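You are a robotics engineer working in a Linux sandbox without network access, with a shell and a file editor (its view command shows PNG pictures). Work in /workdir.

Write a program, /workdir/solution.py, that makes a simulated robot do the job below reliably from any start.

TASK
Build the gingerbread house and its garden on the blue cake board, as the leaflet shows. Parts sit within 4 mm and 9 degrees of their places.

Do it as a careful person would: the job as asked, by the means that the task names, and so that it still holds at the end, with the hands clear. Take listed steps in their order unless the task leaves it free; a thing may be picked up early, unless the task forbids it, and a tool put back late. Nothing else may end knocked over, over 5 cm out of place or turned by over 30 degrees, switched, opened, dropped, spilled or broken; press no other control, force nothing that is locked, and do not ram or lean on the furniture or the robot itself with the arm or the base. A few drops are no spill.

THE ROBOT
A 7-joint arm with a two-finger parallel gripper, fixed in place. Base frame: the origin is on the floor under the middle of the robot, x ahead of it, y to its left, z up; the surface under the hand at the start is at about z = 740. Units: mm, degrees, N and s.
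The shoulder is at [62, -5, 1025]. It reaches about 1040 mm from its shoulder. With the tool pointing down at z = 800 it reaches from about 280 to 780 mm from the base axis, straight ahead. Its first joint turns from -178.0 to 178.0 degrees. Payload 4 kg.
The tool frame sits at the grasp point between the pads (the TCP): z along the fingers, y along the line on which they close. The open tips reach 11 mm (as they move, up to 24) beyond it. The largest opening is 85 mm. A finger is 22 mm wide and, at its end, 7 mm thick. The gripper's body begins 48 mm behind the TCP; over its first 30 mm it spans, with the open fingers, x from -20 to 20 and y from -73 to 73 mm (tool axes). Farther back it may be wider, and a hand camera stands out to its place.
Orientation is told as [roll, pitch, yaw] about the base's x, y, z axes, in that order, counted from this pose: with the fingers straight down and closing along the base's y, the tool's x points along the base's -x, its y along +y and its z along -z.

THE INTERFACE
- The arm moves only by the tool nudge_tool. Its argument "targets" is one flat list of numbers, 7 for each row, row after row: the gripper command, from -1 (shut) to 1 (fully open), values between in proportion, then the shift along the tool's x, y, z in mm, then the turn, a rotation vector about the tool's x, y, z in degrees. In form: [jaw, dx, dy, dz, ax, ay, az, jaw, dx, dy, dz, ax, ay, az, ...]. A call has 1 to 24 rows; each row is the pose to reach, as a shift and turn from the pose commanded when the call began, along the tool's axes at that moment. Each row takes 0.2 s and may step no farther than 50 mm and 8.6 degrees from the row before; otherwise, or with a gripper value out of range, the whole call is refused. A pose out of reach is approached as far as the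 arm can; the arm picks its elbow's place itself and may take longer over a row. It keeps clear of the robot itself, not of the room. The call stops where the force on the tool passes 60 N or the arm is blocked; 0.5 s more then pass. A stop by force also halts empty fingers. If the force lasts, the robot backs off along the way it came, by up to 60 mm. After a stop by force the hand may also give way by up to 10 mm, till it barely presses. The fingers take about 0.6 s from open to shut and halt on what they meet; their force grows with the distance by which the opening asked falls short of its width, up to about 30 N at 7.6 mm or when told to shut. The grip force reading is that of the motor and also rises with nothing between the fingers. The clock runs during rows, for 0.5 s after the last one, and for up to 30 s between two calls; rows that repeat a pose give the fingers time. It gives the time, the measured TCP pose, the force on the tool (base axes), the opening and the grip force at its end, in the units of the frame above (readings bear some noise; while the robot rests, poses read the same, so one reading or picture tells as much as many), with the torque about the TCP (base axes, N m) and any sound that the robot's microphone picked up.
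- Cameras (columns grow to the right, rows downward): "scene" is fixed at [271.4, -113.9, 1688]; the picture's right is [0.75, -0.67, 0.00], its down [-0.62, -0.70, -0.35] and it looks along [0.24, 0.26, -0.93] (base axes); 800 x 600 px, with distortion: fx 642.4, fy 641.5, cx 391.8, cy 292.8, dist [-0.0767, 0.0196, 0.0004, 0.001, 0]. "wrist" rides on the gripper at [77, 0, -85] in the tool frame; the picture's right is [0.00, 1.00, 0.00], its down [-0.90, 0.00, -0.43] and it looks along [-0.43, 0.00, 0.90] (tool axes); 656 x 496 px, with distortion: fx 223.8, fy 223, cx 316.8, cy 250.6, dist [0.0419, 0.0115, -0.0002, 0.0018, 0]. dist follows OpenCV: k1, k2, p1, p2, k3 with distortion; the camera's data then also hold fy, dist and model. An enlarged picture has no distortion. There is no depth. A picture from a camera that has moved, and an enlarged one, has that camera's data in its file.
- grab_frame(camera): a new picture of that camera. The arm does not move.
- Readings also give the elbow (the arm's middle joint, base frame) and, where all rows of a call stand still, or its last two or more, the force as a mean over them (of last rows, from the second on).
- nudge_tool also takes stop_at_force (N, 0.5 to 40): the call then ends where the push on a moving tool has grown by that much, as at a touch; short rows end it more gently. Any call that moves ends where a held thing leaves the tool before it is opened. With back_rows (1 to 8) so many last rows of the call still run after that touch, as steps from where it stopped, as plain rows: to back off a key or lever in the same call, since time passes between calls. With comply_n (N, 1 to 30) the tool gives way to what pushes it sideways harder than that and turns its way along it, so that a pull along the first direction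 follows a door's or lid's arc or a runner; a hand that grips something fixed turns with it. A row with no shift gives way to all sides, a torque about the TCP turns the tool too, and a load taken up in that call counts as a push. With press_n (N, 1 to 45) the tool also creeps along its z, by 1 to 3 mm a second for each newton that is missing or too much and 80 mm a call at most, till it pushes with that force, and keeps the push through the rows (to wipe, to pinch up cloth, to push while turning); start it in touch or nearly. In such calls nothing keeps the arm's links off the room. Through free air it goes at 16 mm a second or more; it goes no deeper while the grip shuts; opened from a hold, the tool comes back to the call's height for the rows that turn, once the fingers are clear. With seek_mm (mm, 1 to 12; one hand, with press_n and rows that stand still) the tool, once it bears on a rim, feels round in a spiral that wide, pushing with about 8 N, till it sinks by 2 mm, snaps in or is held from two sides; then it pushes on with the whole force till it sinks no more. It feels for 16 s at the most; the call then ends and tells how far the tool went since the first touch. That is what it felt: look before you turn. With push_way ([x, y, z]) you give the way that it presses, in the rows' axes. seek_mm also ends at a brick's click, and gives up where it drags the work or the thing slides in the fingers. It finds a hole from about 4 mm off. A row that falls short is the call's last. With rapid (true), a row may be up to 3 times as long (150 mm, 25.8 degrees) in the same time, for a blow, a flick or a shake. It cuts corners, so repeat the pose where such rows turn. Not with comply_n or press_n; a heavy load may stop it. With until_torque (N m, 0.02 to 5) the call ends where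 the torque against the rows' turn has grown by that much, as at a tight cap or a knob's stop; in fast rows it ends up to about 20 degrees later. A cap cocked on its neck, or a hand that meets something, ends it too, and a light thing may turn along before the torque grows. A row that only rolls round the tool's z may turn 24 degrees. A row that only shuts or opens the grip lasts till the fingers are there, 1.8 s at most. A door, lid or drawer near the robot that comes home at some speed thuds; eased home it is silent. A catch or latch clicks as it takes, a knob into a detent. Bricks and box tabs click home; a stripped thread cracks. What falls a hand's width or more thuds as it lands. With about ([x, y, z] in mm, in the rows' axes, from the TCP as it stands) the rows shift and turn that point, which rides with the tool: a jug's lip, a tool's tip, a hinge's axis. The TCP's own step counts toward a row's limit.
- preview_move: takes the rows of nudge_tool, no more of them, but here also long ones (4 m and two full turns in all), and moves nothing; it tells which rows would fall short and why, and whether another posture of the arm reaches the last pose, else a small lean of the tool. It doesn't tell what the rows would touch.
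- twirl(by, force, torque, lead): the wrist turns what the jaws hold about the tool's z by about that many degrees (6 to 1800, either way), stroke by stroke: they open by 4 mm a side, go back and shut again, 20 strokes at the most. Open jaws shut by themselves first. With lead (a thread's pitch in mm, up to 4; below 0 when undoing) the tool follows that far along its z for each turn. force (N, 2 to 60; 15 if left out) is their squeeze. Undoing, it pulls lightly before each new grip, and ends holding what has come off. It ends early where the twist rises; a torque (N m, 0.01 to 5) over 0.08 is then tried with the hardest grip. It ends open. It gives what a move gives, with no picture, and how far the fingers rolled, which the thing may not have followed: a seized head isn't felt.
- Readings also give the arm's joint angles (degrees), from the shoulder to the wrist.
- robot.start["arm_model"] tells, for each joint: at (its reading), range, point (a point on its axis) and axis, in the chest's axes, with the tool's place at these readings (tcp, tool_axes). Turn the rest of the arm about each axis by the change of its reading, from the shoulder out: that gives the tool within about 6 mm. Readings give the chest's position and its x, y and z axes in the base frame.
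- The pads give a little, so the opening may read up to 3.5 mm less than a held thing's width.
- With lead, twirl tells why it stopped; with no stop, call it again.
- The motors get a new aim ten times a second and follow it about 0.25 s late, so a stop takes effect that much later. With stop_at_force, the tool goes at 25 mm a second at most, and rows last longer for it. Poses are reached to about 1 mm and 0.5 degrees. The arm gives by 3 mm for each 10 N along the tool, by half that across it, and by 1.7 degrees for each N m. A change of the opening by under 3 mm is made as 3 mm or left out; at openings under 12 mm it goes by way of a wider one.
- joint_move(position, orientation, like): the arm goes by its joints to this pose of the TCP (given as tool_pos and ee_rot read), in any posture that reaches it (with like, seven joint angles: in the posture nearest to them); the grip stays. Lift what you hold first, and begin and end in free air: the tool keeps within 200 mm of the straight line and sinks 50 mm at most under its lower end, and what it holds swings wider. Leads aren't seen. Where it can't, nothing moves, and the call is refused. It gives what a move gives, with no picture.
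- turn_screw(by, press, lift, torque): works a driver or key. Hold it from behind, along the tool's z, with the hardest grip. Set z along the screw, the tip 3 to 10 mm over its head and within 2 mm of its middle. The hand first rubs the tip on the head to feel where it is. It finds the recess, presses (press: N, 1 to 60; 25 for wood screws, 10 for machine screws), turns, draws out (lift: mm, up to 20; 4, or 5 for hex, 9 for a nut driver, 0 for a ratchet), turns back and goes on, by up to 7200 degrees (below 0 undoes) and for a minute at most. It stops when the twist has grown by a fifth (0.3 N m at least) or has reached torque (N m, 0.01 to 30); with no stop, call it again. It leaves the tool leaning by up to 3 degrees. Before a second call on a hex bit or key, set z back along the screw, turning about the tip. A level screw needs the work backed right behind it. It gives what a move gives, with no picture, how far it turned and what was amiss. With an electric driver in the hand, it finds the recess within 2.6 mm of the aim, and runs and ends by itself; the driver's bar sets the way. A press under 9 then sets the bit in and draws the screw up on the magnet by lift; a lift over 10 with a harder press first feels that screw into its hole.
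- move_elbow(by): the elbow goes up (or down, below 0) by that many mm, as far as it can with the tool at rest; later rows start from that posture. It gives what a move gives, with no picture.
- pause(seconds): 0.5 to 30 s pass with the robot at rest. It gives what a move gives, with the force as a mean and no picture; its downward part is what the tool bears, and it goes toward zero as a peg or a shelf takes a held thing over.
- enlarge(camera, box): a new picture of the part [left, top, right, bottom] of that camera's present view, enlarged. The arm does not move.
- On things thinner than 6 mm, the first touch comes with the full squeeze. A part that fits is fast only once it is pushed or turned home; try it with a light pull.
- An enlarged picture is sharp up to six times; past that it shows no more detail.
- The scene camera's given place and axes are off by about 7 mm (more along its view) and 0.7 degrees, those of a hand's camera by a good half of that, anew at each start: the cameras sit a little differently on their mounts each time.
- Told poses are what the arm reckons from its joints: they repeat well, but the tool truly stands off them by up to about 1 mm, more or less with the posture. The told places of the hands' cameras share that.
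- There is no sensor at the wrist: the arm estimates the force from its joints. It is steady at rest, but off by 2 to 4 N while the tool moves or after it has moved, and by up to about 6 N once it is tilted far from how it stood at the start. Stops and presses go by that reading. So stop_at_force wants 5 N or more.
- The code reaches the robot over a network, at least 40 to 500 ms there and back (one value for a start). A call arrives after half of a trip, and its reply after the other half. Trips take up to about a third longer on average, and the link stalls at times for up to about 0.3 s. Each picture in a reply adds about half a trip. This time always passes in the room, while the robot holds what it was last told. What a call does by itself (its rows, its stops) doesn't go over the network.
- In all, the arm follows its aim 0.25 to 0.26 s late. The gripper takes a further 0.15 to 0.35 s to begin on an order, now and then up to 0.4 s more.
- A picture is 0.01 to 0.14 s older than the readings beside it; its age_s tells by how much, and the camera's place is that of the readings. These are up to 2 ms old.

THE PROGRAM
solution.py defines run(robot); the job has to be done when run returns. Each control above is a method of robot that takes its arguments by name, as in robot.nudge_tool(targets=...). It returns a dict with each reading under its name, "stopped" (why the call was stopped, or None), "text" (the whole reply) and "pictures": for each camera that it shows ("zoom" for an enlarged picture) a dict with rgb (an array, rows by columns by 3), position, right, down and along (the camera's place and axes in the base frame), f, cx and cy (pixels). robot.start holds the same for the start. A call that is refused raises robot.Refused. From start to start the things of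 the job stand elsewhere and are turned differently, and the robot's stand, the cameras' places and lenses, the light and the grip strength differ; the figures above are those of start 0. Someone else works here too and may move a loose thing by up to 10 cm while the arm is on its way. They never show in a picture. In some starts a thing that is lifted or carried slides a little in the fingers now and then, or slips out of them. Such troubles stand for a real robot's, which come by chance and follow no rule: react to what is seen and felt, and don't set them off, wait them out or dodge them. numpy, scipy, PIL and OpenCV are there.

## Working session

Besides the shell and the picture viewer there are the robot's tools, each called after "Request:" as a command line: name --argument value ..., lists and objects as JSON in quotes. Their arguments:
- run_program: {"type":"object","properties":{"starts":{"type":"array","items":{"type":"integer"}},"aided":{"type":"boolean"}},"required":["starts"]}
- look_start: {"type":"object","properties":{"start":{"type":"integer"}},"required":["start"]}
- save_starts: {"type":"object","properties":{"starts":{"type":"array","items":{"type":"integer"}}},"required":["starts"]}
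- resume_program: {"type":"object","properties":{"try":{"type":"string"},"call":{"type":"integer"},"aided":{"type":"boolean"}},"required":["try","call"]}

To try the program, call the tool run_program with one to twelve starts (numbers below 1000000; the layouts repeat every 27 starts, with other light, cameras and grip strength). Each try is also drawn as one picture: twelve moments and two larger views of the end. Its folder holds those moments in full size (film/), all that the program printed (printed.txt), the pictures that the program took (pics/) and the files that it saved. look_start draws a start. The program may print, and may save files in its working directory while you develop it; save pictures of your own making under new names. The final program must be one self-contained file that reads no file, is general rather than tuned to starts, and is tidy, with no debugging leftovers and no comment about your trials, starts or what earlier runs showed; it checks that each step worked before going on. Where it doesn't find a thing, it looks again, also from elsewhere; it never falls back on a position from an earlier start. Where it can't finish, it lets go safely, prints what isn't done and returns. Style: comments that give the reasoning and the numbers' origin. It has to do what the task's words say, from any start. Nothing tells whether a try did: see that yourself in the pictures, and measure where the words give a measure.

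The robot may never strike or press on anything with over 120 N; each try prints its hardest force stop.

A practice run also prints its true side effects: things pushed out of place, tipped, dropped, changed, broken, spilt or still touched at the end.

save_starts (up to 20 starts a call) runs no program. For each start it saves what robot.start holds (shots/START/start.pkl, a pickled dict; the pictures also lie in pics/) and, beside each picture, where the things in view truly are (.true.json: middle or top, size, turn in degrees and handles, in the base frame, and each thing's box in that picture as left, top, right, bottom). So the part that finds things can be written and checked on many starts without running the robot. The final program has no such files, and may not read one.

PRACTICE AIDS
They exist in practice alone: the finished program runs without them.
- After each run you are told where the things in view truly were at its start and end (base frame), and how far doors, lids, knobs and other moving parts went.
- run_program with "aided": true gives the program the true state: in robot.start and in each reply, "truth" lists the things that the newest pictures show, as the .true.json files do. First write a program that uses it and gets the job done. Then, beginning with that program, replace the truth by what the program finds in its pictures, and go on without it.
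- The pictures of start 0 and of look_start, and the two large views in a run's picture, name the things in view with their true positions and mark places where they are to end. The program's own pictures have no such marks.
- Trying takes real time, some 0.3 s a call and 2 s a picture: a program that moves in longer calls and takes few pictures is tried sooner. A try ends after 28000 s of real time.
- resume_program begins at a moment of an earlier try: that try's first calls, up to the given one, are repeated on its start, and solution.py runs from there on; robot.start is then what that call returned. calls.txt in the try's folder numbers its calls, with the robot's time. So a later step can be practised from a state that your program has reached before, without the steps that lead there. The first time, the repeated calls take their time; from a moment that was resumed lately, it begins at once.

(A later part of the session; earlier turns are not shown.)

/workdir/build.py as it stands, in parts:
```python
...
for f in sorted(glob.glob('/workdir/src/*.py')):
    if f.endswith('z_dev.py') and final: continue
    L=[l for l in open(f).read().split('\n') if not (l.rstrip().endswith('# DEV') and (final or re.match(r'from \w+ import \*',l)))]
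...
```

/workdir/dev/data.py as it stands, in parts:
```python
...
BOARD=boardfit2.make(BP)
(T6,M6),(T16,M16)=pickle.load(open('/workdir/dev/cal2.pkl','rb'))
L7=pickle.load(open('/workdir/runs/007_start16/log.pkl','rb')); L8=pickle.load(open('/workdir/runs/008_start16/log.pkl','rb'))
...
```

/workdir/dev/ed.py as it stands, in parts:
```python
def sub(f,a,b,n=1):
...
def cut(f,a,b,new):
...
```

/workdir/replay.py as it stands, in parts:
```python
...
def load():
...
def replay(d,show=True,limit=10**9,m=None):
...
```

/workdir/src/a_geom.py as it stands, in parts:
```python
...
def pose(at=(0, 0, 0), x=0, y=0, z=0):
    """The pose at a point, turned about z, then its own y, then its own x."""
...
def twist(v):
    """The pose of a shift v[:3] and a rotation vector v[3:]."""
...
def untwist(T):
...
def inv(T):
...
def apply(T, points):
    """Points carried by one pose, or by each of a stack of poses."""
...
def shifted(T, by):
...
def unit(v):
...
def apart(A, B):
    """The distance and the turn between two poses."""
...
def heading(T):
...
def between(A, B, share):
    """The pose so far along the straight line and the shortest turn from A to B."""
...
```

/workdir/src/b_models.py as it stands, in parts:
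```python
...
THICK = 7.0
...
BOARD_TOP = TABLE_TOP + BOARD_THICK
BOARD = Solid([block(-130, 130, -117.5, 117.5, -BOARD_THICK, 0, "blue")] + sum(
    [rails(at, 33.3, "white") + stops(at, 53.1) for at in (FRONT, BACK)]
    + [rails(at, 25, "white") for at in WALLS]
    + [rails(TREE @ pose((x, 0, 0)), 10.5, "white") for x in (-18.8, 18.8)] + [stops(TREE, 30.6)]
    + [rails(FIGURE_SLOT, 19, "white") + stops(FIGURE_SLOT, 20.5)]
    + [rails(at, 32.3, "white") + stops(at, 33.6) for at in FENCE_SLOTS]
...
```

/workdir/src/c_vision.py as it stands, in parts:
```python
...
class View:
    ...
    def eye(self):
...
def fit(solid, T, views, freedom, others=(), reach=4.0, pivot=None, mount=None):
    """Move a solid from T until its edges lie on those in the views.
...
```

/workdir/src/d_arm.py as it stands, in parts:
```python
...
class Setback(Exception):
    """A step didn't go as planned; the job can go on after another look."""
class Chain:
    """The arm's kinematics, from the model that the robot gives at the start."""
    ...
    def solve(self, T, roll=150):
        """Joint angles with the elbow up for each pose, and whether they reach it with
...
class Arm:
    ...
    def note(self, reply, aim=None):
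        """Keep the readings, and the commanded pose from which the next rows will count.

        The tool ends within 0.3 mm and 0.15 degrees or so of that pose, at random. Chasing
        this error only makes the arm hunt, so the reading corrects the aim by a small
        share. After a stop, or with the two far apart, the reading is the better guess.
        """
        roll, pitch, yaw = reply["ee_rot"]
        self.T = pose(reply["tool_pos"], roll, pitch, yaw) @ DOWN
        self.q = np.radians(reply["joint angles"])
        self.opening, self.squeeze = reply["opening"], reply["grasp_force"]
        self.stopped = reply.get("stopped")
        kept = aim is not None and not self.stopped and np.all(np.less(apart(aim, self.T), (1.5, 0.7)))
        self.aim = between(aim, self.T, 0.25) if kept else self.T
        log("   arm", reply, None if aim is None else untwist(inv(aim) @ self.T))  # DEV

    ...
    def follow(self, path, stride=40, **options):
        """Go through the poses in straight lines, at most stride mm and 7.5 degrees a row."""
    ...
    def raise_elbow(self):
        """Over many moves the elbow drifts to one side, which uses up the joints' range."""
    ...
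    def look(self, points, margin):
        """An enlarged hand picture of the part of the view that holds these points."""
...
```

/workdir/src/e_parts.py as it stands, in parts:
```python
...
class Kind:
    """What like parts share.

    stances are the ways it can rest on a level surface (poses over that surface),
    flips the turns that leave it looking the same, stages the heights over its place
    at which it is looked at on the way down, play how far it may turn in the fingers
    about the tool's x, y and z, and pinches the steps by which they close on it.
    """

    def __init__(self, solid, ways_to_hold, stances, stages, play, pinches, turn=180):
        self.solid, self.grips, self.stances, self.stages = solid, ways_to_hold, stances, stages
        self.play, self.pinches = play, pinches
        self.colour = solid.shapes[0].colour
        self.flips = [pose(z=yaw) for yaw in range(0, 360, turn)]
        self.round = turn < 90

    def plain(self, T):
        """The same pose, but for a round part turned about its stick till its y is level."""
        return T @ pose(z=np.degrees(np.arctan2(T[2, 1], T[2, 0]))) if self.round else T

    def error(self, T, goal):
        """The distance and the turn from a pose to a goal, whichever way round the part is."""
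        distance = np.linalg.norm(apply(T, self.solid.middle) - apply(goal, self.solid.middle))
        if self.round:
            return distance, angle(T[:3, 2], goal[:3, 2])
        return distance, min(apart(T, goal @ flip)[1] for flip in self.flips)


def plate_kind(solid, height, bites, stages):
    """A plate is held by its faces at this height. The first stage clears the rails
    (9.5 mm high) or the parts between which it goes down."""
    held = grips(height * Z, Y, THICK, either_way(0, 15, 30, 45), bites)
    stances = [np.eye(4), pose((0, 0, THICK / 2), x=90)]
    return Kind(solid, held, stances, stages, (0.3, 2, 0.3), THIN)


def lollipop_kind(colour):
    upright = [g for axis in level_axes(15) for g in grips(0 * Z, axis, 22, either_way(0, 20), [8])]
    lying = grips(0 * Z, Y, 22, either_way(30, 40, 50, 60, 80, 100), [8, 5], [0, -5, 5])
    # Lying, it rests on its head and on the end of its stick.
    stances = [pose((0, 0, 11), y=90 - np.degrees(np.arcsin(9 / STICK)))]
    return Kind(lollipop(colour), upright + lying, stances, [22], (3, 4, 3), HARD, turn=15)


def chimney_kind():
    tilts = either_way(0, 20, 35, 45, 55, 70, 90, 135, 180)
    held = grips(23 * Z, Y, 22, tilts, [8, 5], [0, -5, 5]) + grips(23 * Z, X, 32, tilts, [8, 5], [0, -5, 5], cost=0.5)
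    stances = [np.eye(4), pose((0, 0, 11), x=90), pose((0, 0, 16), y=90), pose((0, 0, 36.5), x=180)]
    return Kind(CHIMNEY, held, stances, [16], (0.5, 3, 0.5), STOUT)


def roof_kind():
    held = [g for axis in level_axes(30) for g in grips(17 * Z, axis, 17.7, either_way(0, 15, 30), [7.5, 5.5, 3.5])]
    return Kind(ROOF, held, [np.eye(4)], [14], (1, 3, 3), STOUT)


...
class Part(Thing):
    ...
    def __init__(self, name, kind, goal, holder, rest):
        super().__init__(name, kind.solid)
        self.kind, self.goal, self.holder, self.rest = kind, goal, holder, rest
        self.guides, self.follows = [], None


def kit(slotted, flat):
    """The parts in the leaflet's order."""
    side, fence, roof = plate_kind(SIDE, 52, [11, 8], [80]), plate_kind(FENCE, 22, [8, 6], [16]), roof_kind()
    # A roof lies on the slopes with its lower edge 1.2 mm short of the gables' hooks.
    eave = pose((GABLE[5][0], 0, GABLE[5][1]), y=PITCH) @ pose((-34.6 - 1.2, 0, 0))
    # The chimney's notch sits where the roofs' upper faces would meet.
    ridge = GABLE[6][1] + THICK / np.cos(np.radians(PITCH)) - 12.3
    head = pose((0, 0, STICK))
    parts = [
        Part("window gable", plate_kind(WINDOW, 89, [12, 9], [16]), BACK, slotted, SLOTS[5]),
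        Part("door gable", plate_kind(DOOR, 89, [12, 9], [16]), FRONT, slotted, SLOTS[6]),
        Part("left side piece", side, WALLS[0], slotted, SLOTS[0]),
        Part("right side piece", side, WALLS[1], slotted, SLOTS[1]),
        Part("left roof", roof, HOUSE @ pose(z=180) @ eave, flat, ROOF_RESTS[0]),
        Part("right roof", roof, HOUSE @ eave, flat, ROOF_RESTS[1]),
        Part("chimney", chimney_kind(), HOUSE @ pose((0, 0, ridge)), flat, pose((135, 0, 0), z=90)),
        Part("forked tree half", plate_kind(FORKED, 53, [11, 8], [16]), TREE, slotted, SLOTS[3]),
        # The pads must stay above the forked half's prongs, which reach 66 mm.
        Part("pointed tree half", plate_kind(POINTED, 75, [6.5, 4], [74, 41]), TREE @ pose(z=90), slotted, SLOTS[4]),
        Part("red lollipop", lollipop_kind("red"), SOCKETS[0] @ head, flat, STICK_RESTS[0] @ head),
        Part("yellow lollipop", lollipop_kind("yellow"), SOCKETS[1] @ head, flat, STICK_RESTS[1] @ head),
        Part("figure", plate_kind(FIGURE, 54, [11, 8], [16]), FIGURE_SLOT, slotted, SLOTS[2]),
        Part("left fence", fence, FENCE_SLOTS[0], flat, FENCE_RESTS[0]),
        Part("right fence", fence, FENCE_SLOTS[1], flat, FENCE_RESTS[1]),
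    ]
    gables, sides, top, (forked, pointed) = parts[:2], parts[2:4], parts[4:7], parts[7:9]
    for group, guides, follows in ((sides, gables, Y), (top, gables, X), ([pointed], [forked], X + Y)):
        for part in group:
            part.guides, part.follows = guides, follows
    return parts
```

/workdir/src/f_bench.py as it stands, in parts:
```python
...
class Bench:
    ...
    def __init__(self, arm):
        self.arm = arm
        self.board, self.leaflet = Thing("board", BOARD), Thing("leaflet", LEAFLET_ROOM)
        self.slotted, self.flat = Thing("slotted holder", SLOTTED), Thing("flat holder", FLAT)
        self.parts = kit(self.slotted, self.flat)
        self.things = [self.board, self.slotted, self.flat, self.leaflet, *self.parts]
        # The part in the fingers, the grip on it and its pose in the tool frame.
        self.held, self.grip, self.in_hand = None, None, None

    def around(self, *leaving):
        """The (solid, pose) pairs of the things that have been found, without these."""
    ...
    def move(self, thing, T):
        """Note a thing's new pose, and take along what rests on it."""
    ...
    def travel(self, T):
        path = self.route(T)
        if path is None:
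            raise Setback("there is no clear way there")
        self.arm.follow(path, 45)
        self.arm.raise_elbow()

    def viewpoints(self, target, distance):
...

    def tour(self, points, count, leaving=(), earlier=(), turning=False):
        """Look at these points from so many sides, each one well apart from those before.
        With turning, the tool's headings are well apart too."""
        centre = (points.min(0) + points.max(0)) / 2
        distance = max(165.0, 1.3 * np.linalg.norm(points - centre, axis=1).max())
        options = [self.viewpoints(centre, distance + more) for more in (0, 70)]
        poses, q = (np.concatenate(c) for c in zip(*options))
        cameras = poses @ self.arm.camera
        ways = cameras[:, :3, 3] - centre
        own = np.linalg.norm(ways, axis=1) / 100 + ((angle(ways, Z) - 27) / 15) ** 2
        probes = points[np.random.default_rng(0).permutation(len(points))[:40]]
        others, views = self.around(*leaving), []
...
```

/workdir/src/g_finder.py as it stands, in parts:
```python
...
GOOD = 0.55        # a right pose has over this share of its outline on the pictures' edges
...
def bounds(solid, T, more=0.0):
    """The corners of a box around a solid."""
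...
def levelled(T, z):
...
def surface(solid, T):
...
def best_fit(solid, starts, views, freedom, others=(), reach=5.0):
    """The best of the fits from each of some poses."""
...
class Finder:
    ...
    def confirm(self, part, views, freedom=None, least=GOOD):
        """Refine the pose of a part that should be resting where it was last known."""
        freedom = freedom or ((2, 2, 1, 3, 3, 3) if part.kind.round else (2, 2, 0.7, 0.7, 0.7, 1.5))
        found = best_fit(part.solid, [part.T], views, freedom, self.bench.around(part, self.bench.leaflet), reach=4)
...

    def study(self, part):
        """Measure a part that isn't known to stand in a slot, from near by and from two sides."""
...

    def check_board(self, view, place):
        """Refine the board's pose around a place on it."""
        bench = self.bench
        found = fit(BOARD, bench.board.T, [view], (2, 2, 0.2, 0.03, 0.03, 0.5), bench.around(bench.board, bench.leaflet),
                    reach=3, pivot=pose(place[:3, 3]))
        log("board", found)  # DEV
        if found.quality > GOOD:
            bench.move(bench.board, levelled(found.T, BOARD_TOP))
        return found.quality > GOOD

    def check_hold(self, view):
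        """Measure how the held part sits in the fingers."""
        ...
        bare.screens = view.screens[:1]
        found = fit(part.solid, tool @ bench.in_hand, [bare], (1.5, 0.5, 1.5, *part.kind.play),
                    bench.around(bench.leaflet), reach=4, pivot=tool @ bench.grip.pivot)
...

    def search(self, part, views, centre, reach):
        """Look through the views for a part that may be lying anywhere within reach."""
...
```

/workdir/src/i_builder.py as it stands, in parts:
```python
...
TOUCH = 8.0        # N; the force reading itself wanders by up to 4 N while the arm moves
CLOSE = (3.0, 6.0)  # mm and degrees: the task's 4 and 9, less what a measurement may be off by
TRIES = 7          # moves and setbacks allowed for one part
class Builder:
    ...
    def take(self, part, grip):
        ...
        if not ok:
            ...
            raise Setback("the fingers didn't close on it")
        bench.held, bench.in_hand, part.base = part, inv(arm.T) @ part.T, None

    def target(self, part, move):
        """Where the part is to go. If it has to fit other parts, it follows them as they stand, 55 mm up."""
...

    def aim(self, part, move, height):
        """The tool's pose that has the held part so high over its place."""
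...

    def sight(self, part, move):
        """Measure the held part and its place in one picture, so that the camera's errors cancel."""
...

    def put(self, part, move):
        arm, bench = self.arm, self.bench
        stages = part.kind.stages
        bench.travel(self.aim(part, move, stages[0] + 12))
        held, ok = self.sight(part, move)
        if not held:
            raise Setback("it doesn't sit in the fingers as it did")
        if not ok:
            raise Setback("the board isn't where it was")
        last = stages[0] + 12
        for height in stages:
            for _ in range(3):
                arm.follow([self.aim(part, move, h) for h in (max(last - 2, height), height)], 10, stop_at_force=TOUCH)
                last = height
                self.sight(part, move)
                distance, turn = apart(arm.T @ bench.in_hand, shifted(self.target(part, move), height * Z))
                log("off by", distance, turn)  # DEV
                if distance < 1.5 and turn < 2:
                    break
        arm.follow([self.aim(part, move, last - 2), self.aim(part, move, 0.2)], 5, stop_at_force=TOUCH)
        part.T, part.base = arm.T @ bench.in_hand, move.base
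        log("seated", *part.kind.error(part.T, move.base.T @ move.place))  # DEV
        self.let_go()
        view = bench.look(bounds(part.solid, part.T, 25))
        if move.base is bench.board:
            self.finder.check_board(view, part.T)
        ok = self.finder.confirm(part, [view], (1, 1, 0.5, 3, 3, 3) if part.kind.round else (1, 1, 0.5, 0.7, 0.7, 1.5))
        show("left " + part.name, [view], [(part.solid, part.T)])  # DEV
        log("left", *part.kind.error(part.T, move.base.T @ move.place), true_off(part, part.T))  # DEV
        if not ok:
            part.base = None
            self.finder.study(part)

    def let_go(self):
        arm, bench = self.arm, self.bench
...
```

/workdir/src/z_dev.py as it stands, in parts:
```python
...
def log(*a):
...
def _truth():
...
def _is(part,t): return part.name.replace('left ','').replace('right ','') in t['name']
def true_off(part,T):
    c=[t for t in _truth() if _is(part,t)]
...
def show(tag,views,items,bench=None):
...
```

```bash
cd /workdir && cat > dev/aim.py <<'E'
import sys,re,numpy as np
sys.path.insert(0,'/workdir/src')
from a_geom import *
np.set_printoptions(suppress=True,precision=2,linewidth=200)
DOWN=pose(y=180)
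rows=[]
for l in open(sys.argv[1]+'/log.txt'):
    if '   arm' not in l: continue
    g=re.findall(r'\[([^\]]*)\]',l)
    p=eval(g[1]); r=eval(g[2]); T=pose(p,*r)@DOWN
    d=np.array(g[5].split(),float) if len(g)>5 else None
    rows.append((T,d))
aim=rows[0][0]; C=aim.copy(); C2=aim.copy(); Tp=aim
for k,(T,d) in enumerate(rows[1:90]):
    if d is None: aim=C=C2=T; continue
    tgt=T@inv(twist(d)); step=inv(aim)@tgt
    C=C@step
    # variant: shift along the measured axes
    N=np.eye(4); N[:3,3]=C2[:3,3]+Tp[:3,:3]@step[:3,3]; N[:3,:3]=Tp[:3,:3]@step[:3,:3]@Tp[:3,:3].T@C2[:3,:3]; C2=N
    kept=np.all(np.less(apart(tgt,T),(1.5,.7))); aim=between(tgt,T,.25) if kept else T
    if np.linalg.norm(step[:3,3])>3: print(k,'%5.0f'%np.linalg.norm(step[:3,3]),d,untwist(inv(C)@T),untwist(inv(C2)@T))
    Tp=T
E
python dev/aim.py runs/021_start7
```

```text
1    93 [ 0.1 -0.5  0.  -0.1  0.   0. ] [ 0.1  -0.52 -0.02 -0.1   0.   -0.  ] [ 0.1  -0.52 -0.02 -0.1   0.   -0.  ]
2    62 [-0.55 -0.1  -0.24 -0.07 -0.06 -0.03] [-0.69 -0.15 -0.28 -0.08 -0.04 -0.03] [-0.69 -0.16 -0.27 -0.15 -0.13 -0.04]
3    51 [-0.25 -0.18 -0.3   0.27 -0.1  -0.2 ] [-0.42  0.04 -0.43  0.27 -0.08 -0.2 ] [-0.39  0.03 -0.48  0.18 -0.26 -0.21]
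4   175 [ 0.19 -0.33  0.6  -0.16 -0.    0.18] [-0.25 -0.32  0.18 -0.1   0.02  0.12] [ 0.38 -0.16  0.98 -0.2  -0.24  0.11]
5   175 [-0.03  0.05  0.31 -0.03  0.1   0.08] [-0.4  -0.2   0.   -0.01  0.12  0.07] [-0.25  0.18  0.45 -0.12 -0.12  0.06]
7   361 [ 0.02  0.17 -0.15 -0.1   0.   -0.1 ] [-0.33  0.07 -0.15 -0.07  0.06 -0.08] [-0.04  0.43  0.16 -0.24 -0.17 -0.09]
8   128 [-0.38  0.31 -0.15 -0.   -0.1  -0.  ] [-0.42 -0.07 -0.23 -0.05 -0.08  0.01] [-0.66  0.48  0.07 -0.2  -0.2  -0.02]
9    38 [-0.22 -0.38 -0.31  0.23  0.    0.09] [-0.01 -0.52 -0.53  0.22 -0.05  0.09] [-0.49 -0.75 -0.13 -0.04 -0.18  0.09]
10    13 [ 0.17  0.88  0.57  0.14  0.19 -0.1 ] [-0.09  0.67  0.31  0.08  0.15 -0.07] [-0.24  1.27  0.62  0.11  0.16 -0.12]
11    13 [ 0.55  0.16 -0.11  0.15 -0.05  0.14] [ 0.58  0.36 -0.26  0.16 -0.03  0.14] [ 1.23  0.44 -0.1   0.15  0.25  0.1 ]
12    11 [-0.11  0.11 -0.14 -0.23  0.2  -0.09] [ 0.11 -0.04 -0.36 -0.21  0.15 -0.05] [ 0.26 -0.68 -0.22 -0.07  0.56 -0.1 ]
13    92 [ 0.41 -0.77  0.55  0.01 -0.01  0.19] [ 0.59 -0.64  0.3  -0.01 -0.04  0.21] [ 1.38 -0.9   0.08  0.15  0.65  0.14]
14    97 [ 0.   -0.1  -0.34  0.08  0.25 -0.27] [ 0.19  0.2  -0.45  0.11  0.23 -0.21] [ 0.56  0.57 -0.69  0.22  0.88 -0.27]
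15    81 [-0.21  0.12 -0.45  0.19 -0.03  0.22] [-0.29  0.42 -0.74  0.18  0.03  0.21] [-0.67  1.1  -0.66  0.53  0.71  0.16]
17    45 [-0.15 -0.52  0.48 -0.38 -0.06 -0.03] [-0.15 -0.26 -0.03 -0.37 -0.04 -0.01] [-0.47  0.36  0.03 -0.02  0.64 -0.06]
24   194 [0.98 0.45 0.24 0.06 0.04 0.09] [ 0.43  0.34 -0.06  0.1   0.13  0.26] [ 1.22  1.14 -0.02  0.27  0.87  0.1 ]
25   170 [ 0.54  0.36  0.12 -0.17  0.26 -0.17] [-0.2   0.35  0.1  -0.09  0.29  0.03] [ 1.67  0.71 -0.04  0.06  1.14 -0.14]
27    11 [ 0.62  0.08  0.18 -0.   -0.1  -0.28] [ 0.25  0.15  0.21  0.    0.05 -0.15] [ 2.07  0.5  -0.    0.15  0.9  -0.32]
28    16 [ 0.03 -0.41 -0.41 -0.1  -0.01 -0.25] [-0.16 -0.33 -0.32 -0.1   0.11 -0.19] [ 1.64 -0.   -0.53  0.05  0.97 -0.36]
30    45 [ 0.47  0.13  0.2   0.02 -0.   -0.14] [ 0.26  0.01  0.09  0.01  0.12 -0.19] [ 2.15  0.33 -0.14  0.15  0.97 -0.36]
31   182 [ 0.81  0.34 -0.87  0.45  0.08  0.02] [ 0.72  0.   -0.98  0.35  0.15 -0.07] [ 2.05  1.85 -1.73  0.61  1.06 -0.24]
32   168 [-0.86  0.83 -0.9   0.08  0.07  0.17] [-0.18  0.52 -0.97  0.1   0.11  0.06] [-0.72  2.82 -2.08  0.56  0.82 -0.12]
34    45 [ 0.55 -0.47  0.5  -0.12 -0.2   0.17] [ 1.26 -0.73  0.31 -0.1  -0.14  0.12] [ 0.69  1.53 -0.85  0.36  0.57 -0.06]
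37   165 [ 0.33  0.97  0.51 -0.11  0.4   0.17] [ 0.59  0.04 -0.55 -0.2   0.36  0.24] [1.53 3.05 0.36 0.26 1.04 0.01]
38   153 [-0.85  0.64  0.5  -0.03 -0.1   0.09] [-1.   -0.24 -0.43 -0.1   0.03  0.18] [ 2.06  1.43  0.86  0.12  0.68 -0.08]
39    12 [ 0.32 -0.03  1.18 -0.01 -0.23 -0.07] [-0.02 -0.76  0.39 -0.09 -0.12  0.04] [ 3.03  0.93  1.66  0.13  0.52 -0.21]
40    15 [ 0.51 -0.12  0.08 -0.12  0.2  -0.12] [ 0.26 -0.86 -0.41 -0.2   0.25 -0.03] [ 3.32  0.83  0.89  0.02  0.89 -0.28]
42    45 [ 0.51  0.39 -0.02 -0.07  0.21 -0.07] [ 0.29 -0.45 -0.45 -0.2   0.35 -0.03] [ 3.55  1.4   0.85  0.02  0.99 -0.28]
43   132 [-0.6   0.16 -0.15  0.02  0.09 -0.38] [-0.09 -0.49 -0.32 -0.19  0.1  -0.27] [ 0.95  3.38 -0.02  0.19  1.02 -0.67]
44   115 [-0.94 -0.25 -0.15  0.09  0.08  0.19] [-0.23 -0.23  0.28 -0.06 -0.06  0.22] [-2.43  2.83 -2.14  0.23  1.18 -0.21]
46    45 [-0.16 -0.31 -0.08 -0.   -0.18  0.03] [ 0.13 -0.36  0.22 -0.14 -0.29  0.02] [-2.02  2.58 -2.23  0.15  0.96 -0.41]
53   334 [-0.14  0.18  1.23  0.    0.18 -0.16] [ 0.38 -0.55 -0.36 -0.17 -0.04 -0.14] [-1.64  3.09 -1.    0.16  1.18 -0.57]
54    12 [ 0.08  0.32  0.96  0.09  0.13 -0.17] [ 0.54 -0.33 -0.31 -0.08 -0.05 -0.19] [-1.46  3.27 -0.99  0.25  1.18 -0.62]
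55    79 [ 0.93  0.15 -1.47 -0.2   0.32 -0.13] [ 1.22 -0.22 -2.5  -0.35  0.18 -0.2 ] [-0.76  3.27 -3.21 -0.02  1.4  -0.62]
57    45 [ 0.3   0.36 -0.6  -0.1  -0.    0.  ] [ 0.49 -0.13 -0.82 -0.45  0.18 -0.2 ] [-1.32  3.63 -1.52 -0.12  1.4  -0.62]
58   305 [ 0.76  0.62  0.19  0.34 -0.19  0.26] [ 0.77 -0.67 -0.13 -0.06 -0.07  0.07] [-1.25  3.7  -1.05  0.3   1.22 -0.37]
59    45 [-0.19  0.8  -0.04  0.27 -0.09 -0.1 ] [ 0.07 -0.09 -0.32 -0.05 -0.02 -0.22] [-1.9   4.25 -1.18  0.31  1.27 -0.66]
68   292 [ 0.56 -1.49 -0.31 -0.27 -0.11  0.03] [ 1.17 -0.81  0.12 -0.34 -0.11 -0.18] [-0.35  2.79 -0.67  0.02  1.17 -0.61]
69    13 [-0.01  0.33 -0.56 -0.08 -0.04 -0.11] [ 1.14 -0.4  -0.44 -0.42 -0.15 -0.29] [-0.36  3.12 -1.23 -0.06  1.13 -0.72]
71    80 [-0.1   0.05 -0.97  0.03  0.19 -0.07] [ 0.83 -0.12 -0.99 -0.3   0.07 -0.18] [-0.53  3.05 -1.79  0.05  1.36 -0.6 ]
73    45 [-0.43  0.66 -0.39  0.02  0.11 -0.04] [ 0.49  0.21 -0.51 -0.3   0.07 -0.18] [-0.8   3.62 -1.3   0.05  1.36 -0.6 ]
74   195 [-0.8   0.3   0.3   0.07  0.23 -0.01] [ 0.19 -0.24 -0.05 -0.09  0.47 -0.2 ] [ 1.5   2.61 -0.49  0.04  1.55 -0.6 ]
75    45 [-0.06 -0.47  0.3   0.07  0.12 -0.13] [ 0.96 -0.83  0.01 -0.07  0.42 -0.32] [ 1.9   1.95 -0.42  0.06  1.5  -0.72]
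80   203 [ 0.89  0.85  0.15  0.3  -0.22  0.07] [ 0.02 -0.66  0.07  0.13  0.1  -0.25] [ 2.56  2.23 -1.88  0.37  1.27 -0.6 ]
81    12 [ 0.35  0.56  0.36 -0.17 -0.17  0.35] [-0.22 -0.73  0.29 -0.27  0.1   0.04] [ 2.29  2.21 -1.64 -0.02  1.26 -0.3 ]
82    14 [-0.06 -0.12 -1.85  0.3   0.15  0.19] [-0.49 -1.26 -1.85  0.16  0.38 -0.03] [ 1.93  1.63 -3.77  0.4   1.54 -0.38]
84    45 [-0.06 -0.07  0.13  0.   -0.   -0.  ] [-0.05 -0.58  0.24  0.16  0.38 -0.03] [ 2.71  2.17 -1.7   0.4   1.54 -0.38]
85   177 [ 0.14  0.46 -1.27  0.09 -0.12 -0.25] [ 0.7  -0.08 -0.8  -0.04  0.24 -0.11] [ 0.8   4.38 -1.26  0.49  1.42 -0.63]
86    45 [ 0.1   0.43 -0.61 -0.11 -0.29  0.01] [ 0.95  0.09 -0.47 -0.22  0.04  0.09] [ 0.89  4.52 -0.91  0.32  1.22 -0.43]
```

```bash
cd /workdir && cat > /tmp/e4.py <<'E'
import sys; sys.path.insert(0,'/workdir/dev')
from ed import *
cut('d_arm.py','        The tool ends within 0.3','        roll, pitch, yaw','''        The tool ends about 0.3 mm and 0.15 degrees off that pose, at random. Chasing this
        error only makes the arm hunt, so within three times as much the reading corrects
        the aim by a small share only. After a stop, the reading is all there is to go by.
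        """
''')
cut('d_arm.py','        kept = aim is','        log("   arm"','''        self.aim = self.T
        if aim is not None and not self.stopped:
            usual, kept = np.repeat([0.9, 0.45], 3), np.repeat([0.8, 0.93], 3)
            self.aim = self.T @ twist(untwist(inv(self.T) @ aim).clip(-usual, usual) * kept)
''')
# stages
sub('e_parts.py','''    flips the turns that leave it looking the same, stages the heights over its place
    at which it is looked at on the way down,''','''    flips the turns that leave it looking the same, stages the heights over its place
    at which it is looked at on the way down,''')
sub('e_parts.py','[22], (3, 4, 3)','[34, 21], (3, 4, 3)')
sub('e_parts.py','[16], (0.5, 3, 0.5)','[28, 15], (0.5, 3, 0.5)')
sub('e_parts.py','[14], (1, 3, 3)','[26, 13], (1, 3, 3)')
sub('e_parts.py','[11, 8], [80])','[11, 8], [98, 85])')
sub('e_parts.py','[74, 41]','[80, 41]')
sub('e_parts.py',', [16])',', LOW)',0)
sub('e_parts.py','''def plate_kind(solid, height, bites, stages):
    """A plate is held by its faces at this height. The first stage clears the rails
    (9.5 mm high) or the parts between which it goes down."""''','''def plate_kind(solid, height, bites, stages=(28, 15)):
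    """A plate is held by its faces at this height. The last stage clears the rails
    (9.5 mm high) or the parts between which it goes down."""''')
sub('e_parts.py',', LOW)',')',0)
sub('e_parts.py','''        self.guides, self.follows = [], None''','''        self.guides, self.follows, self.sidles = [], None, False''')
sub('e_parts.py','''            part.guides, part.follows = guides, follows
''','''            part.guides, part.follows, part.sidles = guides, follows, group is sides
''')
sub('f_bench.py','''    def tour(self, points, count, leaving=(), earlier=(), turning=False):
        """Look at these points from so many sides, each one well apart from those before.
        With turning, the tool's headings are well apart too."""''','''    def tour(self, points, count, leaving=(), earlier=(), turning=False, face=None):
        """Look at these points from so many sides, each one well apart from those before.
        With turning, the tool's headings are well apart too. face is the normal of a
        plate, which tells little when seen edge on."""''')
sub('f_bench.py','''        probes = points[''','''        if face is not None:
            own += ((0.6 - np.abs(unit(ways) @ face)).clip(0) / 0.15) ** 2
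        probes = points[''')
sub('f_bench.py','''                    self.arm.follow(path, 45)
                    views''','''                    self.arm.follow(path, 45)
                    self.arm.raise_elbow()
                    views''')
cut('g_finder.py','    def study(self','    def check_board(','''    def study(self, part, views=()):
        """Measure a part that may have tipped or shifted, from near by and from two sides.
        views are any pictures of it that there are already."""
        bench, expected = self.bench, part.T
        face = expected[:3, 1] if part.kind.flat else None
        views = [*views, *bench.tour(surface(part.solid, expected), 2 - len(views), [part], views, face=face)]
        others = bench.around(part, bench.leaflet)
        # On the board, it is measured against the board in each picture.
        for view in views if part.base is bench.board else []:
            found = self.fit_board(view, expected)
            if found.quality > GOOD:
                view.T = bench.board.T @ inv(found.T) @ view.T
                view.screens = [(solid, bench.board.T @ inv(found.T) @ T) for solid, T in view.screens]
        found = best_fit(part.solid, [expected], views, (3, 3, 3, 6, 6, 6), others, reach=5)
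        log("study", part.name, found, true_off(part, found.T))  # DEV
        show("study " + part.name, views, [(part.solid, found.T)])  # DEV
        part.T = part.kind.plain(found.T) if found.quality > 0.65 else None
        if part.T is None and not self.search(part, views, expected[:3, 3], 100):
            raise Setback("it isn't where it was")

    def fit_board(self, view, place):
        """The board as one view shows it, best known around a place on it."""
        bench = self.bench
        found = fit(BOARD, bench.board.T, [view], (2, 2, 0.7, 0.03, 0.03, 0.5), bench.around(bench.board, bench.leaflet),
                    reach=3, pivot=pose(place[:3, 3]))
        log("board", found)  # DEV
        return found

''')
cut('g_finder.py','    def check_board(','    def check_hold(','''    def check_board(self, view, place):
        """Refine the board's pose around a place on it."""
        found = self.fit_board(view, place)
        if found.quality > GOOD:
            self.bench.move(self.bench.board, levelled(found.T, BOARD_TOP))
        return found.quality > GOOD

''')
sub('g_finder.py','(2, 2, 0.7, 0.03, 0.03, 0.5)','(2, 2, 0.2, 0.03, 0.03, 0.5)')
sub('g_finder.py','fit(part.solid, tool @ bench.in_hand, [bare], (1.5, 0.5, 1.5, *part.kind.play)','fit(part.solid, tool @ bench.gripped, [bare], (1, 0.5, 0.7, *part.kind.play)')
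sub('g_finder.py','''        freedom = freedom or ((2, 2, 1, 3, 3, 3) if part.kind.round else (2, 2, 0.7, 0.7, 0.7, 1.5))''','''        freedom = freedom or ((2, 2, 0.7, 3, 3, 3) if part.kind.round else (2, 2, 0.5, 0.6, 0.3, 1.5))''')
sub('e_parts.py','''        self.round = turn < 90
''','''        self.round, self.flat = turn < 90, solid.high[1] < THICK
''')
sub('f_bench.py','''        # The part in the fingers, the grip on it and its pose in the tool frame.
        self.held, self.grip, self.in_hand = None, None, None''','''        # The part in the fingers, the grip on it, and its pose in the tool frame: as it
        # was gripped and as it was last seen.
        self.held, self.grip, self.gripped, self.in_hand = None, None, None, None''')
sub('i_builder.py','''        bench.held, bench.in_hand, part.base = part, inv(arm.T) @ part.T, None''','''        bench.held, part.base = part, None
        bench.gripped = bench.in_hand = inv(arm.T) @ part.T''')
cut('i_builder.py','    def aim(self','    def sight(','''    def aim(self, part, move, height, turn=0):
        """The tool's pose that has the held part so high over its place, turned about the upright."""
        T = self.target(part, move)
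        return pose(T[:3, 3] + height * Z, z=turn) @ shifted(T, -T[:3, 3]) @ inv(self.bench.in_hand)

''')
cut('i_builder.py','    def put(self','    def let_go(','''    def put(self, part, move):
        arm, bench = self.arm, self.bench
        high, low = part.kind.stages
        bench.travel(self.aim(part, move, high))
        held, ok = self.sight(part, move)
        if not held:
            raise Setback("it doesn't sit in the fingers as it did")
        if not ok:
            raise Setback("the board isn't where it was")
        way = [(high - 2, 0), (low, 0)]
        for _ in range(3):
            arm.follow([self.aim(part, move, *step) for step in way], 10, stop_at_force=TOUCH)
            self.sight(part, move)
            distance, turn = apart(arm.T @ bench.in_hand, shifted(self.target(part, move), low * Z))
            log("off by", distance, turn)  # DEV
            if distance < 2 and turn < 2:
                break
            way = way[-1:]
        way = [(low - 2, 0), (0.3, 0)]
        if part.sidles and move.base is bench.board:
            # A side piece has only 1.4 mm to spare at each gable, and a corner that caught
            # on one would lever it over. Turned by 28 degrees it has 3.8 mm. It is turned
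            # back once it is 10 mm down between them, where a touch only nudges them apart.
            turn = 28 if arm.q[6] < 0 else -28
            way[1:1] = [(low - 2, turn), (52, turn), (52, 0), (49, 0)]
        arm.follow([self.aim(part, move, *step) for step in way], 6, stop_at_force=TOUCH)
        part.T, part.base = arm.T @ bench.in_hand, move.base
        log("seated", *part.kind.error(part.T, move.base.T @ move.place))  # DEV
        self.let_go()
        self.finder.study(part, [bench.look(bounds(part.solid, part.T, 25))])
        log("left", *part.kind.error(part.T, move.base.T @ move.place), true_err(part, bench))  # DEV

''')
sub('i_builder.py','CLOSE = (3.0, 6.0)','CLOSE = (3.5, 7.0)')
sub('z_dev.py','def true_off(','''def true_err(part,bench):
    B=[t for t in _truth() if 'board' in t['name']]; c=[t for t in _truth() if _is(part,t)]
    if not B or not c: return ''
    B=pose((*B[0]['centre'][:2],BOARD_TOP),z=heading(bench.board.T)); g=apply(part.goal,part.solid.middle)
    t=min(c,key=lambda t:np.linalg.norm(apply(B,g)-t['centre']))
    return 'TRUE %s tilt %s'%(np.round(apply(inv(B),t['centre'])-g,1),t['tilt'])
def true_off(''')
E
python /tmp/e4.py; python build.py; python - <<'E'
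import sys; sys.path.insert(0,'/workdir')
import replay,pickle,numpy as np
m=replay.load()
s=pickle.load(open('/workdir/shots/3/start.pkl','rb'))
c=m.Chain(s)
T=m.pose((400,200,850))@m.DOWN
for yaw in (0,28): print(np.degrees(c.solve(m.pose((400,200,850),z=yaw)@m.DOWN)[0]).round())
print([ (p.name,p.kind.stages,p.kind.flat,p.sidles) for p in m.kit(None,None)])
E
```

```text
[[ 30.  27.  -0. 113.   0.  40. 150.]]
[[ 30.  27.  -0. 113.   0.  40. 178.]]
[('window gable', (28, 15), np.True_, False), ('door gable', (28, 15), np.True_, False), ('left side piece', [98, 85], np.True_, True), ('right side piece', [98, 85], np.True_, True), ('left roof', [26, 13], np.False_, False), ('right roof', [26, 13], np.False_, False), ('chimney', [28, 15], np.False_, False), ('forked tree half', (28, 15), np.True_, False), ('pointed tree half', [80, 41], np.True_, False), ('red lollipop', [34, 21], np.False_, False), ('yellow lollipop', [34, 21], np.False_, False), ('figure', (28, 15), np.True_, False), ('left fence', (28, 15), np.True_, False), ('right fence', (28, 15), np.True_, False)]
```

Request:
run_program --starts '[3,7,2,0,5,22]' --aided true

```text
start 3: the program ran to its end; ended at 226 s after 109 calls; force stops 0; side effects: none; picture: runs/022_start3/film.png
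truly, at the start (base frame, mm): blue cake board middle [293.0, 503.0, 754.0], turned -46.0 degrees; gingerbread window gable middle [161.0, 723.0, 803.0], turned -44.0 degrees; gingerbread door gable middle [192.0, 755.0, 803.0], turned -44.0 degrees; gingerbread side piece middle [3.0, 562.0, 781.0], turned -44.0 degrees; gingerbread side piece middle [35.0, 594.0, 781.0], turned -44.0 degrees; gingerbread roof piece middle [421.0, 325.0, 762.0], turned 45.0 degrees; gingerbread roof piece middle [486.0, 390.0, 762.0], turned 45.0 degrees; gingerbread chimney middle [542.0, 446.0, 768.0], turned -45.0 degrees; forked tree half middle [98.0, 659.0, 783.0], turned -44.0 degrees; pointed tree half middle [129.0, 691.0, 793.0], turned -44.0 degrees; gingerbread figure middle [66.0, 626.0, 783.0], turned -44.0 degrees; red lollipop middle [574.0, 411.0, 784.0], turned -45.0 degrees; yellow lollipop middle [511.0, 479.0, 784.0], turned -45.0 degrees; gingerbread fence middle [347.0, 251.0, 766.0], turned -45.0 degrees; gingerbread fence middle [377.0, 281.0, 766.0], turned -45.0 degrees; peg block middle [467.0, 142.0, 760.0], turned -45.0 degrees
truly, at the end (base frame, mm): blue cake board middle [293.0, 503.0, 754.0], turned -46.0 degrees; gingerbread window gable middle [358.0, 567.0, 807.0], turned -46.0 degrees; gingerbread door gable middle [302.0, 512.0, 807.0], turned -45.0 degrees; gingerbread side piece middle [300.0, 571.0, 785.0], turned -136.0 degrees; gingerbread side piece middle [362.0, 508.0, 785.0], turned -135.0 degrees; gingerbread roof piece middle [421.0, 325.0, 762.0], turned 45.0 degrees; gingerbread roof piece middle [486.0, 390.0, 762.0], turned 45.0 degrees; gingerbread chimney middle [542.0, 446.0, 768.0], turned -45.0 degrees; forked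 tree half middle [98.0, 659.0, 783.0], turned -44.0 degrees; pointed tree half middle [129.0, 691.0, 793.0], turned -44.0 degrees; gingerbread figure middle [66.0, 626.0, 783.0], turned -44.0 degrees; red lollipop middle [574.0, 411.0, 784.0], turned -45.0 degrees; yellow lollipop middle [511.0, 479.0, 784.0], turned -45.0 degrees; gingerbread fence middle [347.0, 251.0, 766.0], turned -45.0 degrees; gingerbread fence middle [377.0, 281.0, 766.0], turned -45.0 degrees; leaflet middle [443.0, 761.0, 873.0], turned -46.0 degrees
right side piece: it isn't where it was
right side piece: there is no clear way there
right side piece: there is no clear way there
right side piece: there is no clear way there
right side piece: there is no clear way there
right side piece: there is no clear way there
right side piece: there is no clear way there
the right side piece isn't in its place

start 7: the program ran to its end; ended at 339 s after 149 calls; force stops 0; side effects: none; picture: runs/022_start7/film.png
truly, at the start (base frame, mm): blue cake board middle [263.0, 485.0, 754.0], turned -143.0 degrees; gingerbread window gable middle [187.0, 736.0, 803.0], turned -45.0 degrees; gingerbread door gable middle [219.0, 768.0, 803.0], turned -45.0 degrees; gingerbread side piece middle [28.0, 577.0, 781.0], turned -45.0 degrees; gingerbread side piece middle [60.0, 609.0, 781.0], turned -45.0 degrees; gingerbread roof piece middle [421.0, 325.0, 762.0], turned 45.0 degrees; gingerbread roof piece middle [486.0, 390.0, 762.0], turned 45.0 degrees; gingerbread chimney middle [542.0, 446.0, 768.0], turned -45.0 degrees; forked tree half middle [124.0, 672.0, 783.0], turned -45.0 degrees; pointed tree half middle [155.0, 704.0, 793.0], turned -45.0 degrees; gingerbread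 figure middle [92.0, 641.0, 783.0], turned -45.0 degrees; red lollipop middle [574.0, 411.0, 784.0], turned -45.0 degrees; yellow lollipop middle [511.0, 479.0, 784.0], turned -45.0 degrees; gingerbread fence middle [347.0, 251.0, 766.0], turned -45.0 degrees; gingerbread fence middle [377.0, 281.0, 766.0], turned -45.0 degrees; folded t-shirt middle [612.0, 255.0, 771.0], turned -44.0 degrees
truly, at the end (base frame, mm): blue cake board middle [263.0, 485.0, 754.0], turned -143.0 degrees; gingerbread window gable middle [318.0, 412.0, 807.0], turned -143.0 degrees; gingerbread door gable middle [271.0, 475.0, 807.0], turned -143.0 degrees; gingerbread side piece middle [330.0, 470.0, 785.0], turned -53.0 degrees; gingerbread side piece middle [259.0, 417.0, 785.0], turned -54.0 degrees; gingerbread roof piece middle [325.0, 465.0, 847.0], turned 37.0 degrees; gingerbread roof piece middle [265.0, 421.0, 847.0], turned 37.0 degrees; gingerbread chimney middle [484.0, 401.0, 768.0], turned -39.0 degrees; forked tree half middle [124.0, 672.0, 783.0], turned -45.0 degrees; pointed tree half middle [155.0, 704.0, 793.0], turned -45.0 degrees; gingerbread figure middle [92.0, 641.0, 783.0], turned -45.0 degrees; red lollipop middle [574.0, 411.0, 784.0], turned -45.0 degrees; yellow lollipop middle [511.0, 479.0, 784.0], turned -45.0 degrees; gingerbread fence middle [347.0, 251.0, 766.0], turned -45.0 degrees; gingerbread fence middle [377.0, 281.0, 766.0], turned -45.0 degrees; flat holder middle [446.0, 350.0, 752.0], turned -45.0 degrees
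chimney: it isn't where it was
chimney: the arm fell short of its aim
chimney: the arm fell short of its aim
chimney: the arm fell short of its aim
chimney: the arm fell short of its aim
chimney: the arm fell short of its aim
chimney: the arm fell short of its aim
the chimney isn't in its place

start 2: the program ran to its end; ended at 279 s after 123 calls; force stops 0; side effects: gable door broken; bit~0/7 is still touched; picture: runs/022_start2/film.png
truly, at the start (base frame, mm): blue cake board middle [508.0, 214.0, 754.0], turned 10.0 degrees; gingerbread window gable middle [603.0, 438.0, 803.0], turned -90.0 degrees; gingerbread door gable middle [648.0, 438.0, 803.0], turned -90.0 degrees; gingerbread side piece middle [378.0, 438.0, 781.0], turned -90.0 degrees; gingerbread side piece middle [423.0, 438.0, 781.0], turned -90.0 degrees; gingerbread roof piece middle [478.0, -18.0, 762.0], turned 0.0 degrees; gingerbread roof piece middle [570.0, -18.0, 762.0], turned 0.0 degrees; gingerbread chimney middle [648.0, -18.0, 768.0], turned -90.0 degrees; forked tree half middle [513.0, 438.0, 783.0], turned -90.0 degrees; pointed tree half middle [558.0, 438.0, 793.0], turned -90.0 degrees; gingerbread figure middle [468.0, 438.0, 783.0], turned -90.0 degrees; red lollipop middle [647.0, -66.0, 784.0], turned -90.0 degrees; yellow lollipop middle [650.0, 27.0, 784.0], turned -90.0 degrees; gingerbread fence middle [373.0, -18.0, 766.0], turned -90.0 degrees; gingerbread fence middle [415.0, -18.0, 766.0], turned -90.0 degrees; flat holder middle [513.0, -18.0, 752.0], turned -90.0 degrees
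truly, at the end (base frame, mm): blue cake board middle [508.0, 214.0, 754.0], turned 10.0 degrees; gingerbread window gable middle [491.0, 303.0, 807.0], turned -170.0 degrees; gingerbread door gable middle [-2857.0, -7900.0, -59947.0], turned -171.0 degrees; gingerbread side piece middle [378.0, 438.0, 781.0], turned -90.0 degrees; gingerbread side piece middle [423.0, 438.0, 781.0], turned -90.0 degrees; gingerbread roof piece middle [478.0, -18.0, 762.0], turned 0.0 degrees; gingerbread roof piece middle [570.0, -18.0, 762.0], turned 0.0 degrees; gingerbread chimney middle [648.0, -18.0, 768.0], turned -90.0 degrees; forked tree half middle [513.0, 438.0, 783.0], turned -90.0 degrees; pointed tree half middle [558.0, 438.0, 793.0], turned -90.0 degrees; gingerbread figure middle [468.0, 438.0, 783.0], turned -90.0 degrees; red lollipop middle [647.0, -66.0, 784.0], turned -90.0 degrees; yellow lollipop middle [650.0, 27.0, 784.0], turned -90.0 degrees; gingerbread fence middle [373.0, -18.0, 766.0], turned -90.0 degrees; gingerbread fence middle [415.0, -18.0, 766.0], turned -90.0 degrees; slotted holder middle [513.0, 438.0, 749.0], turned -90.0 degrees
door gable: the arm was stopped: stopped in row 7: the force on the tool changed by as much as was asked; the commanded pose now lies on the row's line, as far along as the tool got
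door gable: it doesn't sit in the fingers as it did
door gable: it doesn't sit in the fingers as it did
door gable: it doesn't sit in the fingers as it did
door gable: it doesn't sit in the fingers as it did
door gable: it doesn't sit in the fingers as it did
the door gable isn't in its place

start 0: the program ran to its end; ended at 448 s after 227 calls; force stops 0; side effects: none; picture: runs/022_start0/film.png
truly, at the start (base frame, mm): blue cake board middle [528.0, 159.0, 754.0], turned -86.0 degrees; gingerbread window gable middle [572.0, 387.0, 803.0], turned -90.0 degrees; gingerbread door gable middle [617.0, 387.0, 803.0], turned -90.0 degrees; gingerbread side piece middle [347.0, 389.0, 781.0], turned -90.0 degrees; gingerbread side piece middle [392.0, 389.0, 781.0], turned -90.0 degrees; gingerbread roof piece middle [428.0, -68.0, 762.0], turned 0.0 degrees; gingerbread roof piece middle [520.0, -68.0, 762.0], turned 0.0 degrees; gingerbread chimney middle [655.0, -58.0, 751.0], turned 106.0 degrees; forked tree half middle [482.0, 388.0, 783.0], turned -90.0 degrees; pointed tree half middle [527.0, 388.0, 793.0], turned -90.0 degrees; gingerbread figure middle [437.0, 388.0, 783.0], turned -90.0 degrees; red lollipop middle [582.0, -94.0, 758.0], turned -14.0 degrees; yellow lollipop middle [599.0, -23.0, 784.0], turned -90.0 degrees; gingerbread fence middle [323.0, -68.0, 766.0], turned -90.0 degrees; gingerbread fence middle [365.0, -68.0, 766.0], turned -90.0 degrees; slotted holder middle [482.0, 388.0, 749.0], turned -90.0 degrees
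truly, at the end (base frame, mm): blue cake board middle [528.0, 159.0, 754.0], turned -86.0 degrees; gingerbread window gable middle [619.0, 165.0, 807.0], turned -86.0 degrees; gingerbread door gable middle [541.0, 160.0, 807.0], turned -85.0 degrees; gingerbread side piece middle [584.0, 119.0, 785.0], turned -176.0 degrees; gingerbread roof piece middle [578.0, 200.0, 847.0], turned -86.0 degrees; gingerbread roof piece middle [584.0, 125.0, 847.0], turned 94.0 degrees; gingerbread chimney middle [580.0, 162.0, 875.0], turned 94.0 degrees; forked tree half middle [490.0, 244.0, 787.0], turned -86.0 degrees; pointed tree half middle [491.0, 244.0, 797.0], turned -176.0 degrees; gingerbread figure middle [437.0, 388.0, 783.0], turned -90.0 degrees; red lollipop middle [584.0, -94.0, 757.0], turned -14.0 degrees; yellow lollipop middle [600.0, -23.0, 784.0], turned -90.0 degrees; gingerbread fence middle [323.0, -68.0, 766.0], turned -90.0 degrees; gingerbread fence middle [365.0, -68.0, 766.0], turned -90.0 degrees; folded t-shirt middle [513.0, -253.0, 771.0], turned -89.0 degrees; folded t-shirt middle [511.0, -250.0, 750.0], turned -91.0 degrees
red lollipop: no grip can take it there
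red lollipop: there is no clear way there
red lollipop: there is no clear way there
red lollipop: there is no clear way there
red lollipop: there is no clear way there
red lollipop: there is no clear way there
red lollipop: there is no clear way there
the red lollipop isn't in its place

start 5: the program ran to its end; ended at 184 s after 94 calls; force stops 0; side effects: none; picture: runs/022_start5/film.png
truly, at the start (base frame, mm): blue cake board middle [399.0, 557.0, 754.0], turned 129.0 degrees; gingerbread window gable middle [251.0, 737.0, 803.0], turned -46.0 degrees; gingerbread door gable middle [284.0, 768.0, 803.0], turned -46.0 degrees; gingerbread side piece middle [89.0, 581.0, 781.0], turned -46.0 degrees; gingerbread side piece middle [121.0, 612.0, 781.0], turned -46.0 degrees; gingerbread roof piece middle [492.0, 325.0, 762.0], turned 45.0 degrees; gingerbread roof piece middle [557.0, 390.0, 762.0], turned 45.0 degrees; gingerbread chimney middle [628.0, 489.0, 758.0], turned -51.0 degrees; forked tree half middle [186.0, 674.0, 783.0], turned -46.0 degrees; pointed tree half middle [219.0, 705.0, 793.0], turned -46.0 degrees; gingerbread figure middle [154.0, 643.0, 783.0], turned -46.0 degrees; red lollipop middle [645.0, 411.0, 784.0], turned -45.0 degrees; yellow lollipop middle [599.0, 452.0, 757.0], turned -53.0 degrees; gingerbread fence middle [418.0, 251.0, 766.0], turned -45.0 degrees; gingerbread fence middle [448.0, 281.0, 766.0], turned -45.0 degrees; dolly peg middle [35.0, 672.0, 747.0], turned -40.0 degrees
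truly, at the end (base frame, mm): blue cake board middle [399.0, 557.0, 754.0], turned 129.0 degrees; gingerbread window gable middle [329.0, 500.0, 807.0], turned -51.0 degrees; gingerbread door gable middle [284.0, 768.0, 803.0], turned -46.0 degrees; gingerbread side piece middle [89.0, 581.0, 781.0], turned -46.0 degrees; gingerbread side piece middle [121.0, 612.0, 781.0], turned -46.0 degrees; gingerbread roof piece middle [492.0, 325.0, 762.0], turned 45.0 degrees; gingerbread roof piece middle [557.0, 390.0, 762.0], turned 45.0 degrees; gingerbread chimney middle [628.0, 489.0, 758.0], turned -51.0 degrees; forked tree half middle [186.0, 674.0, 783.0], turned -46.0 degrees; pointed tree half middle [219.0, 705.0, 793.0], turned -46.0 degrees; gingerbread figure middle [154.0, 643.0, 783.0], turned -46.0 degrees; red lollipop middle [645.0, 411.0, 784.0], turned -45.0 degrees; yellow lollipop middle [599.0, 452.0, 757.0], turned -53.0 degrees; gingerbread fence middle [418.0, 251.0, 766.0], turned -45.0 degrees; gingerbread fence middle [448.0, 281.0, 766.0], turned -45.0 degrees; flat holder middle [517.0, 350.0, 752.0], turned -45.0 degrees
door gable: no grip can take it there
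door gable: no grip can take it there
door gable: no grip can take it there
door gable: no grip can take it there
door gable: no grip can take it there
door gable: no grip can take it there
door gable: no grip can take it there
the door gable isn't in its place

start 22: the program ran to its end; ended at 470 s after 227 calls; force stops 0; side effects: none; picture: runs/022_start22/film.png
truly, at the start (base frame, mm): blue cake board middle [528.0, 169.0, 754.0], turned 5.0 degrees; gingerbread window gable middle [595.0, 398.0, 803.0], turned -90.0 degrees; gingerbread door gable middle [640.0, 399.0, 803.0], turned -90.0 degrees; gingerbread side piece middle [370.0, 396.0, 781.0], turned -90.0 degrees; gingerbread side piece middle [415.0, 397.0, 781.0], turned -90.0 degrees; gingerbread roof piece middle [472.0, -59.0, 762.0], turned -3.0 degrees; gingerbread roof piece middle [564.0, -63.0, 762.0], turned -3.0 degrees; gingerbread chimney middle [642.0, -67.0, 768.0], turned -93.0 degrees; forked tree half middle [505.0, 398.0, 783.0], turned -90.0 degrees; pointed tree half middle [550.0, 398.0, 793.0], turned -90.0 degrees; gingerbread figure middle [460.0, 397.0, 783.0], turned -90.0 degrees; red lollipop middle [639.0, -114.0, 784.0], turned -93.0 degrees; yellow lollipop middle [613.0, 65.0, 765.0], turned 6.0 degrees; gingerbread fence middle [367.0, -54.0, 766.0], turned -93.0 degrees; gingerbread fence middle [409.0, -56.0, 766.0], turned -93.0 degrees; flat holder middle [507.0, -60.0, 752.0], turned -93.0 degrees
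truly, at the end (base frame, mm): blue cake board middle [528.0, 169.0, 754.0], turned 5.0 degrees; gingerbread window gable middle [520.0, 259.0, 807.0], turned -174.0 degrees; gingerbread door gable middle [526.0, 181.0, 807.0], turned -175.0 degrees; gingerbread side piece middle [480.0, 217.0, 785.0], turned -85.0 degrees; gingerbread side piece middle [567.0, 226.0, 785.0], turned -85.0 degrees; gingerbread roof piece middle [486.0, 218.0, 847.0], turned 5.0 degrees; gingerbread roof piece middle [560.0, 224.0, 847.0], turned 5.0 degrees; gingerbread chimney middle [523.0, 221.0, 875.0], turned 5.0 degrees; forked tree half middle [442.0, 129.0, 787.0], turned -175.0 degrees; pointed tree half middle [443.0, 129.0, 797.0], turned -85.0 degrees; gingerbread figure middle [460.0, 397.0, 783.0], turned -90.0 degrees; red lollipop middle [512.0, 108.0, 788.0], turned -55.0 degrees; yellow lollipop middle [613.0, 65.0, 765.0], turned 6.0 degrees; gingerbread fence middle [367.0, -54.0, 766.0], turned -93.0 degrees; gingerbread fence middle [409.0, -56.0, 766.0], turned -93.0 degrees; leaflet middle [827.0, 178.0, 873.0], turned -94.0 degrees
left roof: the arm was stopped: stopped in row 5: the held thing left the tool; the commanded pose is now the measured one
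yellow lollipop: no grip can take it there
yellow lollipop: there is no clear way there
yellow lollipop: there is no clear way there
yellow lollipop: there is no clear way there
yellow lollipop: there is no clear way there
yellow lollipop: there is no clear way there
yellow lollipop: there is no clear way there
the yellow lollipop isn't in its place
```

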